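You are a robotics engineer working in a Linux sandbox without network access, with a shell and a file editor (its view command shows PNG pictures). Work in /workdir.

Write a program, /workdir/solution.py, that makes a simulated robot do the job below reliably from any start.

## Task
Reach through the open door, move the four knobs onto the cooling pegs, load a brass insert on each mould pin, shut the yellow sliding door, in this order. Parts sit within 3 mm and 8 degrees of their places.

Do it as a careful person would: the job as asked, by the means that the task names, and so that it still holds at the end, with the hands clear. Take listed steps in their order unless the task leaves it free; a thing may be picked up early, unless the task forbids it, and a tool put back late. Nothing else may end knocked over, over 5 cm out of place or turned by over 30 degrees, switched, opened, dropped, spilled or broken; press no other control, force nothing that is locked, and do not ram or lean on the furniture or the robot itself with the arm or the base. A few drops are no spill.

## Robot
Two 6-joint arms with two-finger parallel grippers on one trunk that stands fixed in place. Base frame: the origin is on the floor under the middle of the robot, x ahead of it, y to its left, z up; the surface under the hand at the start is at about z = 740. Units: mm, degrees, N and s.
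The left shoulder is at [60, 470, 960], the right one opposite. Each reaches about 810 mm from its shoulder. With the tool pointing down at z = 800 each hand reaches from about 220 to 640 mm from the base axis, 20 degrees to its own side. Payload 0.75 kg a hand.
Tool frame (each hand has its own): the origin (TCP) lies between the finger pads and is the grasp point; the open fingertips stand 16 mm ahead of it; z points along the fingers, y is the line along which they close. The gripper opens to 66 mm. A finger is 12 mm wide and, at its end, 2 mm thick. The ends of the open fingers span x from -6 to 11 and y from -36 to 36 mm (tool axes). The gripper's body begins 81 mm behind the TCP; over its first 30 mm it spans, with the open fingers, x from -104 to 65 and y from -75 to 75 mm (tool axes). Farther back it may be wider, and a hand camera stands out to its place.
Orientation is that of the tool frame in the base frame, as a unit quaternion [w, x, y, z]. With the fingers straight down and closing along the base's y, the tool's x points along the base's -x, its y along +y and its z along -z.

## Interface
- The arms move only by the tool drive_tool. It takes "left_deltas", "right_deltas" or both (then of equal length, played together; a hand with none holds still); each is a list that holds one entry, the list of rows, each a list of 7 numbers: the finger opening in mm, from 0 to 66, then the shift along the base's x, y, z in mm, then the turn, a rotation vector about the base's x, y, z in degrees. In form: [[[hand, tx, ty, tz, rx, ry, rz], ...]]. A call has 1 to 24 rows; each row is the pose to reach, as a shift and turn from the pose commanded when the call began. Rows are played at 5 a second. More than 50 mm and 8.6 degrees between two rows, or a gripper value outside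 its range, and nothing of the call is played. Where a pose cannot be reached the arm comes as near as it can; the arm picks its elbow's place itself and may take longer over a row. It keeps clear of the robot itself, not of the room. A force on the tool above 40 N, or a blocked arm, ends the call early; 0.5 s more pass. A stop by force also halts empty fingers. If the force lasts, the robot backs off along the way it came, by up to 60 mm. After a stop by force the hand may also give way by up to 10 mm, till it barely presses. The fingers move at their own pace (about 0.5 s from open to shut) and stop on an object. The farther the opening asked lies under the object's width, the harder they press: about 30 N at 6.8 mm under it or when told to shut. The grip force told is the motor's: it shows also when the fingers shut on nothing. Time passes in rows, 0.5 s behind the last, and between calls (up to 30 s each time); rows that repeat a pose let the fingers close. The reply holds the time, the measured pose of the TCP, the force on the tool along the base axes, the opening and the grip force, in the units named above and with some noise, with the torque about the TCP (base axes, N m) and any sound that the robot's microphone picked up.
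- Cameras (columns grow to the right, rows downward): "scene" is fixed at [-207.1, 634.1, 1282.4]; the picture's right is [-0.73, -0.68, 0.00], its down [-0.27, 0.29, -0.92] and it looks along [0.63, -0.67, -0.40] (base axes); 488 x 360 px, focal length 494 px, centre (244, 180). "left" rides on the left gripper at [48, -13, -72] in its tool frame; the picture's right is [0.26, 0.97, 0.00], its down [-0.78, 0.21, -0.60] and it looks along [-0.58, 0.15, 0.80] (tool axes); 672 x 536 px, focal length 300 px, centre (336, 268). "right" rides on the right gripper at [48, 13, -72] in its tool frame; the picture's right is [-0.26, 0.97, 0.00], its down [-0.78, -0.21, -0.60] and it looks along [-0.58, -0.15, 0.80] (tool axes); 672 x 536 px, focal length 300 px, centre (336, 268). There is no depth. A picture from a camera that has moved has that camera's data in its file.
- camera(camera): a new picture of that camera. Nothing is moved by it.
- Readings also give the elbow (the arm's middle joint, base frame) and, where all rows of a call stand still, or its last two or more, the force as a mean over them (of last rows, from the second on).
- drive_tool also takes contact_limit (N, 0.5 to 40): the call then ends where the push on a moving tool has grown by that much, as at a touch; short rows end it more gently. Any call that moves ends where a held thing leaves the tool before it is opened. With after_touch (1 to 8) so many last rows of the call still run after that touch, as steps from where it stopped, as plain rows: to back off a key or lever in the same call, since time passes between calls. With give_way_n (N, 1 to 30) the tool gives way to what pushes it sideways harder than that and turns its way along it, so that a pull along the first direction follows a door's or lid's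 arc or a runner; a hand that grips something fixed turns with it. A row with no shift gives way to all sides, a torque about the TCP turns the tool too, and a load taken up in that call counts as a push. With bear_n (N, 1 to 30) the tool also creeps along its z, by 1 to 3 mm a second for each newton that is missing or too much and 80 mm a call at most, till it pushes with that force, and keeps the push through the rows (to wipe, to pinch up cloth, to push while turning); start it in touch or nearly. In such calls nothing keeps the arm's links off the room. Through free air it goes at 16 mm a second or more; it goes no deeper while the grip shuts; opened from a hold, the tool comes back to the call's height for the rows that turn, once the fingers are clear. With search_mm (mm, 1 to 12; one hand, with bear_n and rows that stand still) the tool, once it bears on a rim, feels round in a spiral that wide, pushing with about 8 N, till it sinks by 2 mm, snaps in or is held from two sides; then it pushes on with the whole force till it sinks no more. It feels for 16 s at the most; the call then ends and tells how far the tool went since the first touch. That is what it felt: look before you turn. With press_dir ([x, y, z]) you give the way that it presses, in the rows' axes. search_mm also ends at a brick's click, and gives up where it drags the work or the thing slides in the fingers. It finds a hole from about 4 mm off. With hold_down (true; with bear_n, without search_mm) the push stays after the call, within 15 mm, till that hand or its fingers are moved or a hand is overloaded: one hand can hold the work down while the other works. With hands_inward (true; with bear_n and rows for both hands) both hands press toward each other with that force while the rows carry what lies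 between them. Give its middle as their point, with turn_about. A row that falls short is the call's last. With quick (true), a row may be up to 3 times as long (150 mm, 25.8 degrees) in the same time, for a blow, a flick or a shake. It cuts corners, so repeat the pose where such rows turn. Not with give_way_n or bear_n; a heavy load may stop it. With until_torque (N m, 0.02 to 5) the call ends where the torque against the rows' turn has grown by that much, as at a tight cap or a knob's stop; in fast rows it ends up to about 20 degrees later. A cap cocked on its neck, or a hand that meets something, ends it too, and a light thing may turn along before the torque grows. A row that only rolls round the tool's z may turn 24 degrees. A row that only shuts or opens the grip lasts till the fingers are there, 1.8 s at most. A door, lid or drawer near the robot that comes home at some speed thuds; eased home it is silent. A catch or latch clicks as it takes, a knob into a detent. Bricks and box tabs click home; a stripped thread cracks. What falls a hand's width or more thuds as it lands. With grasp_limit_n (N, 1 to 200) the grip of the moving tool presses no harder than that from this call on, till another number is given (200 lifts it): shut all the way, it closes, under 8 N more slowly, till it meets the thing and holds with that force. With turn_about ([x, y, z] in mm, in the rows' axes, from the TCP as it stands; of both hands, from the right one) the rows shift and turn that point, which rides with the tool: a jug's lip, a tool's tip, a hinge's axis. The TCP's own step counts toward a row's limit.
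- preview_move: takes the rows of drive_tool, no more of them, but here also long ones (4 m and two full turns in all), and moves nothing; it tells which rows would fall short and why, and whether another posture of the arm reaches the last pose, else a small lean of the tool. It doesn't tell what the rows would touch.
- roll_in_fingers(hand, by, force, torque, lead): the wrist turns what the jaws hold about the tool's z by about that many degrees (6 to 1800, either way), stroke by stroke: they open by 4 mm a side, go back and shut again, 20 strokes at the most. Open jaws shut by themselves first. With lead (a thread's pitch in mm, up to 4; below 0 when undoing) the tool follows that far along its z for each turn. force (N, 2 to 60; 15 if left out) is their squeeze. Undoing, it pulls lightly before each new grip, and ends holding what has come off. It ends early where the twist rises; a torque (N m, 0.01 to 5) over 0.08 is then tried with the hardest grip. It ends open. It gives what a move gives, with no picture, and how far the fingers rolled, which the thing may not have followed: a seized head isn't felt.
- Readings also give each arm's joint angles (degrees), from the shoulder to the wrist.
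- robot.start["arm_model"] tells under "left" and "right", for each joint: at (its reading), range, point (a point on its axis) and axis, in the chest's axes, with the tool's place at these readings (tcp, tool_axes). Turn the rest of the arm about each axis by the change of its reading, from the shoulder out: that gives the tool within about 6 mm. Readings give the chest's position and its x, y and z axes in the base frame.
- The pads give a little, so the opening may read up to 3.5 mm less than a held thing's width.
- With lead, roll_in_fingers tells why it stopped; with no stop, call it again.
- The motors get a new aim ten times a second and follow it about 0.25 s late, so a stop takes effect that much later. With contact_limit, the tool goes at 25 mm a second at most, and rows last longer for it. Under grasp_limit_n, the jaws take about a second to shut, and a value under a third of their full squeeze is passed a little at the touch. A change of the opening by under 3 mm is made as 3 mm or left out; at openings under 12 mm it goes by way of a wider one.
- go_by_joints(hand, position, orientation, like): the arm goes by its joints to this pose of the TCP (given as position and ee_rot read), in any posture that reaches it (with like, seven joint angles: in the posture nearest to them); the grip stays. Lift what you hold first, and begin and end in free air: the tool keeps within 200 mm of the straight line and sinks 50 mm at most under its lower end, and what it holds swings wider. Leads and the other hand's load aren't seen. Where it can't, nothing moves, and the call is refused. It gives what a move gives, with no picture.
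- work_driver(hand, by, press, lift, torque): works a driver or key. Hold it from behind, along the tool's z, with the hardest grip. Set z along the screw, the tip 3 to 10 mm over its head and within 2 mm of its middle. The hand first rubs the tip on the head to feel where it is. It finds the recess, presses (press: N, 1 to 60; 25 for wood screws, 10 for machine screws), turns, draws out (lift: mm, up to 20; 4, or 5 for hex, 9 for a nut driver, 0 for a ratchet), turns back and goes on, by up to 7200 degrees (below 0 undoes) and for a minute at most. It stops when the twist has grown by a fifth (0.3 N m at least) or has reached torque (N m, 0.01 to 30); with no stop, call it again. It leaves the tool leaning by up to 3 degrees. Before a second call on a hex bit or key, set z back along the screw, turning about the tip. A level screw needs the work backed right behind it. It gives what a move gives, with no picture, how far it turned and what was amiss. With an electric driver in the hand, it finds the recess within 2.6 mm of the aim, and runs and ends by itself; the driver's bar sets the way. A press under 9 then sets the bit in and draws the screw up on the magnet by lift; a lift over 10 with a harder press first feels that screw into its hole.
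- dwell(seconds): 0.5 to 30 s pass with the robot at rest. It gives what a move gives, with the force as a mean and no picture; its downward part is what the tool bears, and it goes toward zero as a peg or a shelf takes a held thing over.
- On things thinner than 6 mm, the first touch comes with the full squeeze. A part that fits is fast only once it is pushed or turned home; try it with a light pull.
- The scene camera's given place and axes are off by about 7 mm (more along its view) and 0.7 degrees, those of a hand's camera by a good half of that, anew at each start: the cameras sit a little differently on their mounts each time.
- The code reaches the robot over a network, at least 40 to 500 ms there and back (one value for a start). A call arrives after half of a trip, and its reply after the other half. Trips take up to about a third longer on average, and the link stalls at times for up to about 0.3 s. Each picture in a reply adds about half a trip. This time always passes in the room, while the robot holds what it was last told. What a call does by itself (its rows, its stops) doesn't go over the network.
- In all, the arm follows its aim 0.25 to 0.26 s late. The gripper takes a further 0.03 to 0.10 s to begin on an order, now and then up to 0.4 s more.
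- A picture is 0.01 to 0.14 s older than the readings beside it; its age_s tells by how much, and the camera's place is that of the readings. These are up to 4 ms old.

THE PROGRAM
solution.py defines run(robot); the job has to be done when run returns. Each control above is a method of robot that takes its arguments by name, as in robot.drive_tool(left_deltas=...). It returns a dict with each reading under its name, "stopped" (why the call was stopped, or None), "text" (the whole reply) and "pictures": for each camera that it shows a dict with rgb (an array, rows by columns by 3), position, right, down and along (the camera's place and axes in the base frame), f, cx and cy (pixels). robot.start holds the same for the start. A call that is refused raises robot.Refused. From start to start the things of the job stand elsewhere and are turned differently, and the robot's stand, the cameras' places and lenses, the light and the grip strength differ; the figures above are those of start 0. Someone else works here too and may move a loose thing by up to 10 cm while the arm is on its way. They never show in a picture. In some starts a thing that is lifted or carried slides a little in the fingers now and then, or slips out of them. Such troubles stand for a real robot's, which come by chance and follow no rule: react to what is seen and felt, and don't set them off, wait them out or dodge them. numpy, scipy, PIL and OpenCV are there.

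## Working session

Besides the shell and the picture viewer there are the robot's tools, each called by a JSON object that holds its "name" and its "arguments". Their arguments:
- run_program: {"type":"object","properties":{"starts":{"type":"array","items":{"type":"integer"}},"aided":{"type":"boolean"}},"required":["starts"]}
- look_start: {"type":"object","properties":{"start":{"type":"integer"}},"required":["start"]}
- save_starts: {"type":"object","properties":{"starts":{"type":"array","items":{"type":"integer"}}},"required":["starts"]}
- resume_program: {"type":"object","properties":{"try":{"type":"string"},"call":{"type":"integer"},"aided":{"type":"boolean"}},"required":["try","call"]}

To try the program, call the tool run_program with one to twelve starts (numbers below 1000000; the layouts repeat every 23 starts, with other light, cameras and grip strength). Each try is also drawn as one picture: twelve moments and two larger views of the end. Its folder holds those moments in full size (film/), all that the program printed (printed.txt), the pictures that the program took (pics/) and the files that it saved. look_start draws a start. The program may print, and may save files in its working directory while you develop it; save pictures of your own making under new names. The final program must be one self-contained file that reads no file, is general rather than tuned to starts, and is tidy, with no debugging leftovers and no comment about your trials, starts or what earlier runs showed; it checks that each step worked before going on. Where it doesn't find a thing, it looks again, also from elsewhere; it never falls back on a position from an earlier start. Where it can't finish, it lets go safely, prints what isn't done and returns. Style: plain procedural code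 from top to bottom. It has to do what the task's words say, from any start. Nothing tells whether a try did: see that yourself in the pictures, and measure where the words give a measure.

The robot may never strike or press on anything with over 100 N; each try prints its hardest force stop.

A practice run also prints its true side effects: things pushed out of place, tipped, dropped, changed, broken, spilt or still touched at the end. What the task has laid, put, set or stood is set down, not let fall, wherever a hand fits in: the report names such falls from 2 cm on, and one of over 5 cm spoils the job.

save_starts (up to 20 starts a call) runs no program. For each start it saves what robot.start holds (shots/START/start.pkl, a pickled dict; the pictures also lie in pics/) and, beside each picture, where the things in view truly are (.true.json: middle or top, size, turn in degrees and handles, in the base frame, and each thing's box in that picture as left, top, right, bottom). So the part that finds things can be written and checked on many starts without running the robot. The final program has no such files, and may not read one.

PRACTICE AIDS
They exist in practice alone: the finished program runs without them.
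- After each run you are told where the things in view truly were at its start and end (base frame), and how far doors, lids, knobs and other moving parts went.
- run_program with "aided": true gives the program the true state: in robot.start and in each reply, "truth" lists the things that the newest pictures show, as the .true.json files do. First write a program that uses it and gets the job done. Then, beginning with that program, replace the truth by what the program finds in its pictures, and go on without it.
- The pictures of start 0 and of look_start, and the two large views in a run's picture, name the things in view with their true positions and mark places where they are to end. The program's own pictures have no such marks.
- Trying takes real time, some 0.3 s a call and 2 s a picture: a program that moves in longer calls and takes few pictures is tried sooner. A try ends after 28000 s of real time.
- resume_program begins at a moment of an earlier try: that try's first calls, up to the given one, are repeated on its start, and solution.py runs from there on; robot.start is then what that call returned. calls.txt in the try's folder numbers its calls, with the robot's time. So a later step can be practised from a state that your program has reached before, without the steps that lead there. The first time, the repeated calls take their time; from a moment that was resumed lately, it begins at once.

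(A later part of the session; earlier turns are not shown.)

View /workdir/pics/mould.png

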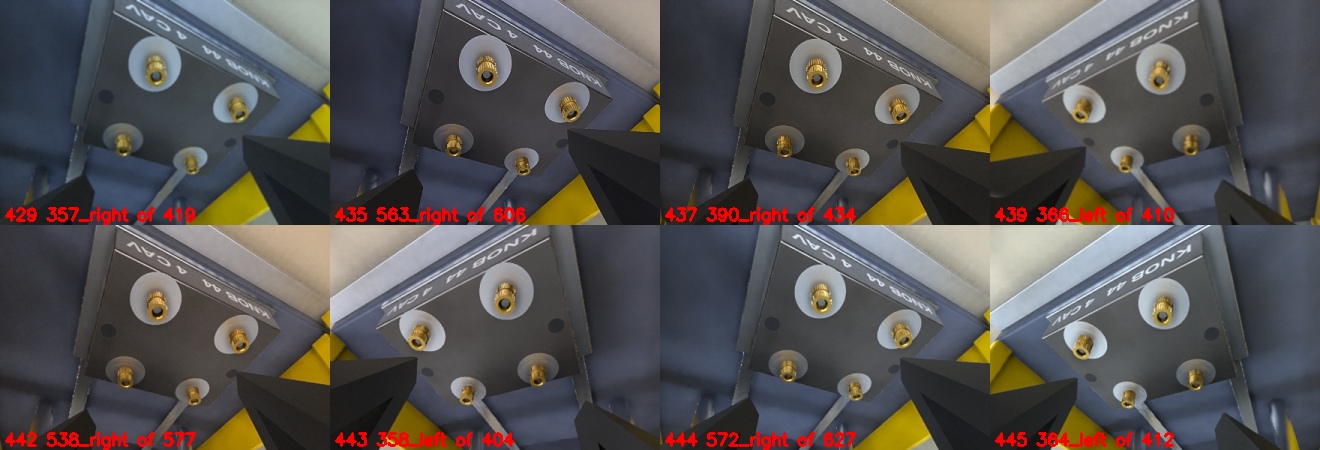

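{"name": "run_program", "arguments": {"starts": [446,447,448,449,450,451,453,454,455,456,457,464]}}

```text
start 446: the program ran to its end; ended at 736 s after 387 calls; force stops 0; side effects: none; picture: runs/063_start446/film.png
truly, at the start (base frame, mm): fluted knob middle [455.0, 20.0, 849.0], turned -94.0 degrees; brass insert middle [338.0, -73.0, 749.0], turned 47.0 degrees; fluted knob middle [433.0, -54.0, 849.0], turned -90.0 degrees; brass insert middle [261.0, 317.0, 749.0], turned -81.0 degrees; fluted knob middle [517.0, 33.0, 849.0], turned -90.0 degrees; brass insert middle [375.0, -23.0, 749.0], turned -56.0 degrees; fluted knob middle [517.0, -54.0, 849.0], turned -90.0 degrees; brass insert middle [394.0, -120.0, 763.0], turned -116.0 degrees; yellow sliding door middle [394.0, 373.0, 1003.0], slid to 395.0 (shut 0.0, open 395.0)
truly, at the end (base frame, mm): fluted knob middle [282.0, -235.0, 766.0], turned -176.0 degrees; brass insert middle [517.0, 34.0, 844.0], turned 89.0 degrees; fluted knob middle [282.0, -165.0, 766.0], turned -91.0 degrees; fluted knob middle [282.0, -95.0, 766.0], turned -148.0 degrees; brass insert middle [517.0, -54.0, 844.0], turned -117.0 degrees; fluted knob middle [282.0, -305.0, 766.0], turned -171.0 degrees; yellow sliding door middle [394.0, -22.0, 1003.0], slid to -0.0 (shut 0.0, open 395.0); leaflet middle [559.0, -486.0, 873.0], turned -77.0 degrees
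truly, parts that move: yellow sliding door slides from 0 (shut) to 395 (open) mm: 395 at the start, -0 to 395 on the way, -0 at the end
Setback: the knob does not show where it was.
Done.

start 447: the program ran to its end; ended at 1072 s after 558 calls; force stops 0; side effects: none; picture: runs/063_start447/film.png
truly, at the start (base frame, mm): fluted knob middle [433.0, -17.0, 849.0], turned -90.0 degrees; fluted knob middle [433.0, -104.0, 849.0], turned -90.0 degrees; fluted knob middle [517.0, -17.0, 849.0], turned -90.0 degrees; brass insert middle [341.0, -119.0, 749.0], turned -131.0 degrees; fluted knob middle [495.0, -78.0, 849.0], turned -97.0 degrees; brass insert middle [281.0, -63.0, 749.0], turned -117.0 degrees; yellow sliding door middle [394.0, 323.0, 1003.0], slid to 395.0 (shut 0.0, open 395.0)
truly, at the end (base frame, mm): fluted knob middle [282.0, -285.0, 766.0], turned 171.0 degrees; brass insert middle [517.0, -17.0, 844.0], turned 87.0 degrees; fluted knob middle [282.0, -145.0, 766.0], turned -78.0 degrees; fluted knob middle [282.0, -215.0, 766.0], turned 170.0 degrees; fluted knob middle [282.0, -355.0, 766.0], turned -128.0 degrees; yellow sliding door middle [394.0, -72.0, 1003.0], slid to 0.1 (shut 0.0, open 395.0); leaflet middle [541.0, -524.0, 873.0], turned -76.0 degrees
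truly, parts that move: yellow sliding door slides from 0 (shut) to 395 (open) mm: 395 at the start, 0.1 to 395 on the way, 0.1 at the end
Setback: not all inserts were found.
Setback: the insert does not show where it was.
Done.

start 448: the program ran to its end; ended at 784 s after 360 calls; force stops 0; side effects: none; picture: runs/063_start448/film.png
truly, at the start (base frame, mm): fluted knob middle [433.0, 134.0, 849.0], turned -90.0 degrees; brass insert middle [340.0, 396.0, 749.0], turned 155.0 degrees; fluted knob middle [449.0, 67.0, 849.0], turned -83.0 degrees; brass insert middle [324.0, 37.0, 749.0], turned -91.0 degrees; fluted knob middle [517.0, 134.0, 849.0], turned -90.0 degrees; brass insert middle [366.0, 243.0, 749.0], turned 150.0 degrees; fluted knob middle [517.0, 47.0, 849.0], turned -90.0 degrees; brass insert middle [261.0, 417.0, 749.0], turned -17.0 degrees; yellow sliding door middle [394.0, 473.0, 1003.0], slid to 395.0 (shut 0.0, open 395.0)
truly, at the end (base frame, mm): fluted knob middle [282.0, 5.0, 766.0], turned -110.0 degrees; brass insert middle [433.0, 47.0, 844.0], turned 164.0 degrees; fluted knob middle [282.0, -205.0, 766.0], turned -178.0 degrees; brass insert middle [433.0, 134.0, 844.0], turned -156.0 degrees; fluted knob middle [282.0, -65.0, 766.0], turned -136.0 degrees; brass insert middle [517.0, 46.0, 844.0], turned 93.0 degrees; fluted knob middle [282.0, -135.0, 766.0], turned -130.0 degrees; brass insert middle [517.0, 134.0, 844.0], turned 83.0 degrees; yellow sliding door middle [394.0, 78.0, 1003.0], slid to -0.0 (shut 0.0, open 395.0); leaflet middle [540.0, -381.0, 873.0], turned -83.0 degrees; sample cap middle [335.0, -690.0, 753.0], turned -90.0 degrees
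truly, parts that move: yellow sliding door slides from 0 (shut) to 395 (open) mm: 395 at the start, 0 to 395 on the way, -0 at the end
Done.

start 449: the program ran to its end; ended at 661 s after 356 calls; force stops 0; side effects: none; picture: runs/063_start449/film.png
truly, at the start (base frame, mm): fluted knob middle [433.0, 33.0, 849.0], turned -90.0 degrees; brass insert middle [350.0, 40.0, 749.0], turned -42.0 degrees; fluted knob middle [433.0, -54.0, 849.0], turned -90.0 degrees; brass insert middle [352.0, 160.0, 747.0], turned 90.0 degrees; fluted knob middle [493.0, 13.0, 849.0], turned -86.0 degrees; brass insert middle [287.0, -34.0, 749.0], turned -139.0 degrees; fluted knob middle [517.0, -54.0, 849.0], turned -90.0 degrees; brass insert middle [322.0, 100.0, 749.0], turned -77.0 degrees; yellow sliding door middle [394.0, 373.0, 1003.0], slid to 395.0 (shut 0.0, open 395.0); leaflet middle [488.0, -478.0, 873.0], turned -88.0 degrees
truly, at the end (base frame, mm): fluted knob middle [282.0, -95.0, 766.0], turned -107.0 degrees; brass insert middle [517.0, -54.0, 844.0], turned -126.0 degrees; fluted knob middle [282.0, -165.0, 766.0], turned -151.0 degrees; fluted knob middle [282.0, -305.0, 766.0], turned 179.0 degrees; brass insert middle [433.0, -54.0, 844.0], turned -180.0 degrees; fluted knob middle [282.0, -235.0, 766.0], turned 176.0 degrees; brass insert middle [517.0, 34.0, 844.0], turned -87.0 degrees; yellow sliding door middle [394.0, -22.0, 1003.0], slid to 0.1 (shut 0.0, open 395.0); leaflet middle [488.0, -478.0, 873.0], turned -88.0 degrees
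truly, parts that move: yellow sliding door slides from 0 (shut) to 395 (open) mm: 395 at the start, 0.1 to 395 on the way, 0.1 at the end
Setback: the insert does not show where it was.
Done.

start 450: the program ran to its end; ended at 879 s after 440 calls; force stops 0; side effects: none; picture: runs/063_start450/film.png
truly, at the start (base frame, mm): fluted knob middle [433.0, 33.0, 849.0], turned -90.0 degrees; brass insert middle [351.0, 301.0, 749.0], turned 162.0 degrees; fluted knob middle [459.0, -35.0, 849.0], turned -89.0 degrees; brass insert middle [277.0, 24.0, 749.0], turned -177.0 degrees; fluted knob middle [517.0, 33.0, 849.0], turned -90.0 degrees; brass insert middle [280.0, 304.0, 749.0], turned 149.0 degrees; fluted knob middle [517.0, -54.0, 849.0], turned -90.0 degrees; brass insert middle [321.0, 117.0, 749.0], turned 16.0 degrees; yellow sliding door middle [394.0, 373.0, 1003.0], slid to 395.0 (shut 0.0, open 395.0); leaflet middle [396.0, -501.0, 873.0], turned -103.0 degrees
truly, at the end (base frame, mm): fluted knob middle [282.0, -95.0, 766.0], turned -109.0 degrees; brass insert middle [517.0, -53.0, 844.0], turned 105.0 degrees; fluted knob middle [282.0, -305.0, 766.0], turned 180.0 degrees; fluted knob middle [282.0, -165.0, 766.0], turned -139.0 degrees; fluted knob middle [282.0, -235.0, 766.0], turned -180.0 degrees; yellow sliding door middle [394.0, -22.0, 1003.0], slid to -0.0 (shut 0.0, open 395.0); leaflet middle [396.0, -501.0, 873.0], turned -103.0 degrees
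truly, parts that move: yellow sliding door slides from 0 (shut) to 395 (open) mm: 395 at the start, -0 to 395 on the way, -0 at the end
Setback: the insert does not show where it was.
Setback: the insert does not show where it was.
Done.

start 451: the program ran to its end; ended at 696 s after 379 calls; force stops 0; side effects: none; picture: runs/063_start451/film.png
truly, at the start (base frame, mm): fluted knob middle [433.0, 83.0, 849.0], turned -90.0 degrees; brass insert middle [361.0, 145.0, 749.0], turned -174.0 degrees; fluted knob middle [433.0, -4.0, 849.0], turned -90.0 degrees; brass insert middle [368.0, 347.0, 749.0], turned -179.0 degrees; fluted knob middle [493.0, 74.0, 849.0], turned -96.0 degrees; brass insert middle [272.0, 79.0, 749.0], turned -38.0 degrees; fluted knob middle [517.0, -4.0, 849.0], turned -90.0 degrees; brass insert middle [331.0, 24.0, 749.0], turned 134.0 degrees; yellow sliding door middle [394.0, 423.0, 1003.0], slid to 395.0 (shut 0.0, open 395.0)
truly, at the end (base frame, mm): fluted knob middle [282.0, -45.0, 766.0], turned -121.0 degrees; brass insert middle [433.0, 84.0, 844.0], turned 150.0 degrees; fluted knob middle [282.0, -185.0, 766.0], turned -161.0 degrees; brass insert middle [517.0, -4.0, 844.0], turned 121.0 degrees; fluted knob middle [282.0, -115.0, 766.0], turned -146.0 degrees; brass insert middle [433.0, -4.0, 844.0], turned -62.0 degrees; fluted knob middle [282.0, -255.0, 766.0], turned -167.0 degrees; brass insert middle [517.0, 84.0, 844.0], turned 168.0 degrees; yellow sliding door middle [394.0, 28.0, 1003.0], slid to -0.0 (shut 0.0, open 395.0); leaflet middle [510.0, -425.0, 873.0], turned -87.0 degrees; sample cap middle [335.0, -740.0, 753.0], turned -90.0 degrees
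truly, parts that move: yellow sliding door slides from 0 (shut) to 395 (open) mm: 395 at the start, -0 to 395 on the way, -0 at the end
Done.

start 453: the program ran to its end; ended at 714 s after 359 calls; force stops 0; side effects: none; picture: runs/063_start453/film.png
truly, at the start (base frame, mm): fluted knob middle [456.0, -39.0, 849.0], turned -82.0 degrees; fluted knob middle [433.0, -104.0, 849.0], turned -90.0 degrees; brass insert middle [313.0, 257.0, 749.0], turned -23.0 degrees; fluted knob middle [517.0, -17.0, 849.0], turned -90.0 degrees; brass insert middle [367.0, 96.0, 749.0], turned 130.0 degrees; fluted knob middle [517.0, -104.0, 849.0], turned -90.0 degrees; brass insert middle [266.0, 260.0, 749.0], turned -12.0 degrees; yellow sliding door middle [394.0, 323.0, 1003.0], slid to 395.0 (shut 0.0, open 395.0)
truly, at the end (base frame, mm): fluted knob middle [282.0, -215.0, 766.0], turned -42.0 degrees; fluted knob middle [282.0, -145.0, 766.0], turned -70.0 degrees; brass insert middle [433.0, -17.0, 844.0], turned -108.0 degrees; fluted knob middle [282.0, -355.0, 766.0], turned -170.0 degrees; brass insert middle [433.0, -103.0, 844.0], turned 80.0 degrees; fluted knob middle [282.0, -285.0, 766.0], turned 179.0 degrees; brass insert middle [517.0, -16.0, 844.0], turned -140.0 degrees; yellow sliding door middle [394.0, -72.0, 1003.0], slid to -0.0 (shut 0.0, open 395.0)
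truly, parts that move: yellow sliding door slides from 0 (shut) to 395 (open) mm: 395 at the start, -0 to 395 on the way, -0 at the end
Done.

start 454: the program ran to its end; ended at 1229 s after 631 calls; force stops 0; side effects: none; picture: runs/063_start454/film.png
truly, at the start (base frame, mm): fluted knob middle [458.0, 8.0, 849.0], turned -90.0 degrees; brass insert middle [398.0, 130.0, 763.0], turned -13.0 degrees; fluted knob middle [433.0, -54.0, 849.0], turned -90.0 degrees; fluted knob middle [517.0, 33.0, 849.0], turned -90.0 degrees; brass insert middle [301.0, -32.0, 747.0], turned -6.0 degrees; fluted knob middle [517.0, -54.0, 849.0], turned -90.0 degrees; brass insert middle [350.0, -60.0, 749.0], turned -87.0 degrees; yellow sliding door middle [394.0, 373.0, 1003.0], slid to 395.0 (shut 0.0, open 395.0)
truly, at the end (base frame, mm): fluted knob middle [282.0, -165.0, 766.0], turned -155.0 degrees; brass insert middle [517.0, -54.0, 844.0], turned 14.0 degrees; fluted knob middle [282.0, -235.0, 766.0], turned -157.0 degrees; fluted knob middle [282.0, -95.0, 766.0], turned -132.0 degrees; fluted knob middle [282.0, -305.0, 766.0], turned -157.0 degrees; brass insert middle [433.0, -53.0, 844.0], turned -76.0 degrees; yellow sliding door middle [394.0, -22.0, 1003.0], slid to -0.0 (shut 0.0, open 395.0); leaflet middle [526.0, -446.0, 873.0], turned -90.0 degrees
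truly, parts that move: yellow sliding door slides from 0 (shut) to 395 (open) mm: 395 at the start, -0 to 395 on the way, -0 at the end
Setback: the right arm was stopped: it does not reach.
Setback: the fingers do not get round the part.
Setback: the knob does not show where it was.
Setback: not all inserts were found.
Done.

start 455: the program ran to its end; ended at 689 s after 378 calls; force stops 0; side effects: none; picture: runs/063_start455/film.png
truly, at the start (base frame, mm): fluted knob middle [453.0, 13.0, 849.0], turned -94.0 degrees; brass insert middle [343.0, 298.0, 749.0], turned -112.0 degrees; fluted knob middle [433.0, -54.0, 849.0], turned -90.0 degrees; brass insert middle [355.0, 153.0, 749.0], turned 61.0 degrees; fluted knob middle [517.0, 33.0, 849.0], turned -90.0 degrees; brass insert middle [394.0, 92.0, 763.0], turned -86.0 degrees; fluted knob middle [517.0, -54.0, 849.0], turned -90.0 degrees; brass insert middle [316.0, 80.0, 749.0], turned -105.0 degrees; yellow sliding door middle [394.0, 373.0, 1003.0], slid to 395.0 (shut 0.0, open 395.0)
truly, at the end (base frame, mm): fluted knob middle [282.0, -95.0, 766.0], turned -113.0 degrees; fluted knob middle [282.0, -235.0, 766.0], turned 179.0 degrees; brass insert middle [517.0, -54.0, 844.0], turned 52.0 degrees; fluted knob middle [282.0, -165.0, 766.0], turned -141.0 degrees; fluted knob middle [282.0, -305.0, 766.0], turned -171.0 degrees; yellow sliding door middle [394.0, -22.0, 1003.0], slid to -0.0 (shut 0.0, open 395.0); leaflet middle [499.0, -493.0, 873.0], turned -79.0 degrees
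truly, parts that move: yellow sliding door slides from 0 (shut) to 395 (open) mm: 395 at the start, -0 to 395 on the way, -0 at the end
Done.

start 456: the program ran to its end; ended at 639 s after 380 calls; force stops 0; side effects: none; picture: runs/063_start456/film.png
truly, at the start (base frame, mm): fluted knob middle [439.0, 60.0, 849.0], turned -93.0 degrees; brass insert middle [311.0, 199.0, 749.0], turned -159.0 degrees; fluted knob middle [433.0, -3.0, 849.0], turned -90.0 degrees; brass insert middle [293.0, 290.0, 761.0], turned -151.0 degrees; fluted knob middle [517.0, 84.0, 849.0], turned -90.0 degrees; brass insert middle [336.0, -35.0, 749.0], turned -112.0 degrees; fluted knob middle [517.0, -3.0, 849.0], turned -90.0 degrees; brass insert middle [321.0, 18.0, 749.0], turned 92.0 degrees; yellow sliding door middle [394.0, 423.0, 1003.0], slid to 395.0 (shut 0.0, open 395.0)
truly, at the end (base frame, mm): fluted knob middle [282.0, -45.0, 766.0], turned -102.0 degrees; fluted knob middle [282.0, -185.0, 766.0], turned -162.0 degrees; brass insert middle [517.0, -3.0, 844.0], turned 108.0 degrees; fluted knob middle [282.0, -115.0, 766.0], turned -132.0 degrees; brass insert middle [517.0, 84.0, 844.0], turned 88.0 degrees; yellow sliding door middle [394.0, 28.0, 1003.0], slid to -0.0 (shut 0.0, open 395.0); leaflet middle [395.0, -431.0, 873.0], turned -101.0 degrees; sample cap middle [335.0, -740.0, 753.0], turned -90.0 degrees
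truly, parts that move: yellow sliding door slides from 0 (shut) to 395 (open) mm: 395 at the start, -0 to 395 on the way, -0 at the end
Setback: the insert does not show where it was.
Done.

start 457: the program ran to its end; ended at 704 s after 429 calls; force stops 0; side effects: none; picture: runs/063_start457/film.png
truly, at the start (base frame, mm): fluted knob middle [509.0, -72.0, 849.0], turned -83.0 degrees; brass insert middle [410.0, 149.0, 749.0], turned 167.0 degrees; fluted knob middle [483.0, -154.0, 849.0], turned -90.0 degrees; brass insert middle [333.0, 20.0, 761.0], turned -138.0 degrees; fluted knob middle [567.0, -67.0, 849.0], turned -90.0 degrees; brass insert middle [292.0, 203.0, 749.0], turned 127.0 degrees; fluted knob middle [567.0, -154.0, 849.0], turned -90.0 degrees; brass insert middle [447.0, 25.0, 763.0], turned -63.0 degrees; yellow sliding door middle [444.0, 273.0, 1003.0], slid to 395.0 (shut 0.0, open 395.0)
truly, at the end (base frame, mm): fluted knob middle [332.0, -335.0, 766.0], turned 156.0 degrees; brass insert middle [483.0, -67.0, 844.0], turned -178.0 degrees; fluted knob middle [332.0, -195.0, 766.0], turned -91.0 degrees; brass insert middle [567.0, -154.0, 844.0], turned -172.0 degrees; fluted knob middle [332.0, -405.0, 766.0], turned 167.0 degrees; brass insert middle [567.0, -67.0, 844.0], turned 130.0 degrees; fluted knob middle [332.0, -265.0, 766.0], turned 179.0 degrees; brass insert middle [483.0, -154.0, 844.0], turned -106.0 degrees; yellow sliding door middle [444.0, -122.0, 1003.0], slid to -0.0 (shut 0.0, open 395.0)
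truly, parts that move: yellow sliding door slides from 0 (shut) to 395 (open) mm: 395 at the start, -0 to 395 on the way, -0 at the end
Setback: the knob slipped out of the fingers.
Done.

start 464: the program ran to its end; ended at 600 s after 338 calls; force stops 0; side effects: none; picture: runs/063_start464/film.png
truly, at the start (base frame, mm): fluted knob middle [509.0, -71.0, 849.0], turned -94.0 degrees; brass insert middle [406.0, 36.0, 749.0], turned 45.0 degrees; fluted knob middle [483.0, -153.0, 849.0], turned -90.0 degrees; brass insert middle [388.0, -146.0, 749.0], turned 57.0 degrees; fluted knob middle [567.0, -66.0, 849.0], turned -90.0 degrees; brass insert middle [308.0, 83.0, 761.0], turned -49.0 degrees; fluted knob middle [567.0, -153.0, 849.0], turned -90.0 degrees; brass insert middle [305.0, 216.0, 749.0], turned -94.0 degrees; yellow sliding door middle [444.0, 273.0, 1003.0], slid to 395.0 (shut 0.0, open 395.0)
truly, at the end (base frame, mm): fluted knob middle [332.0, -335.0, 766.0], turned 173.0 degrees; brass insert middle [567.0, -153.0, 844.0], turned 37.0 degrees; fluted knob middle [332.0, -195.0, 766.0], turned -81.0 degrees; brass insert middle [483.0, -154.0, 844.0], turned 62.0 degrees; fluted knob middle [332.0, -405.0, 766.0], turned 179.0 degrees; brass insert middle [567.0, -66.0, 844.0], turned -60.0 degrees; fluted knob middle [332.0, -265.0, 766.0], turned -9.0 degrees; brass insert middle [483.0, -66.0, 844.0], turned 152.0 degrees; yellow sliding door middle [444.0, -122.0, 1003.0], slid to -0.0 (shut 0.0, open 395.0); leaflet middle [582.0, -578.0, 873.0], turned -101.0 degrees
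truly, parts that move: yellow sliding door slides from 0 (shut) to 395 (open) mm: 395 at the start, -0 to 395 on the way, -0 at the end
Setback: the insert lies otherwise than it seemed.
Done.
```

```bash
cd /workdir && python3 dev/mould2.py 63 446:475:-10 447:475:-60 449:475:-10 450:475:-10 453:475:-60 454:475:-10 455:475:-10 456:475:40 && N=9 python3 dev/bestpics.py 63:456:475:40:rack && python3 - <<'EOF'
import cv2,glob,numpy as np
m=cv2.imread('/workdir/pics/mould.png')
f=sorted(glob.glob('/workdir/runs/063_start456/pics/*.png'))[-7:-3]
row=np.hstack([cv2.putText(cv2.resize(cv2.imread(p),(330,263),interpolation=cv2.INTER_AREA),'456 '+p.split('/')[-1][:5],(4,256),0,.55,(0,0,255),2) for p in f])
cv2.imwrite('/workdir/pics/mould.png',np.vstack([m,row]))
EOF
cmp solution.py dev/final_candidate_6.py && cmp solution.py runs/063_start464/solution.py && echo clean; grep -n "open(\|pickle\|DEBUG\|truth" solution.py
```

```text
clean
```

View /workdir/pics/mould.png

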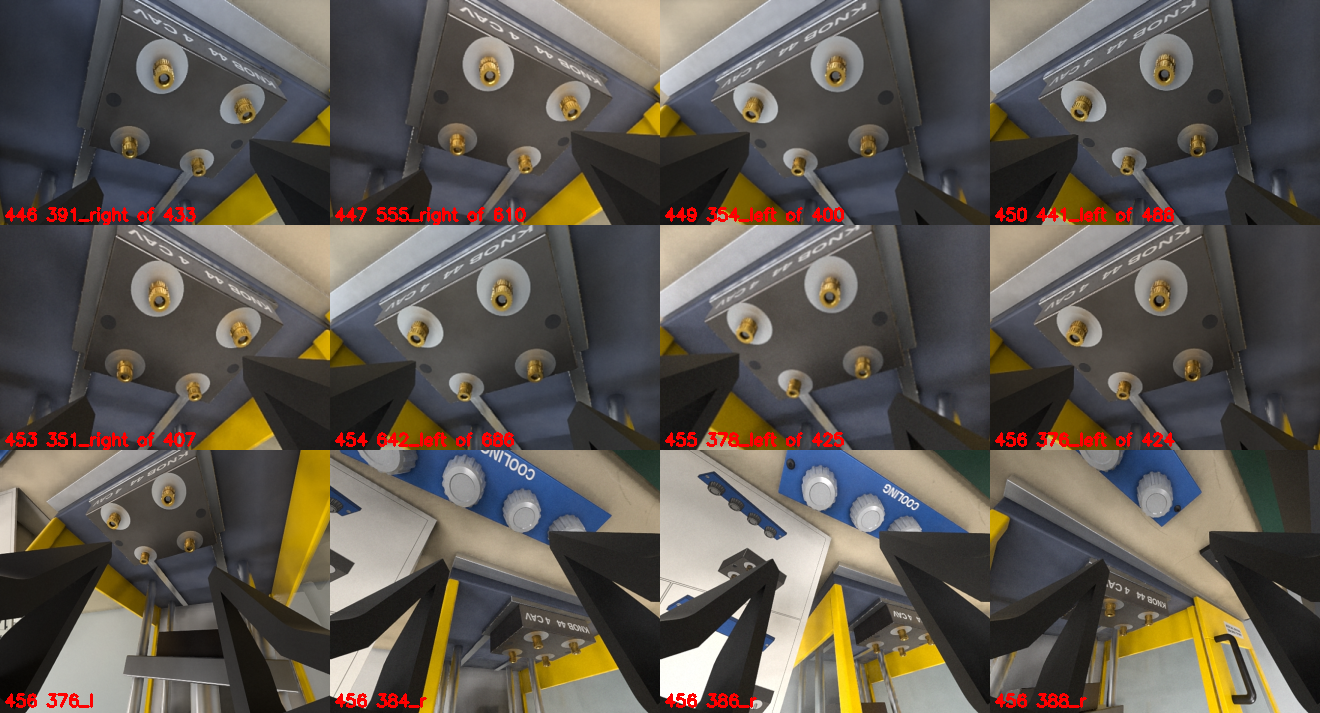

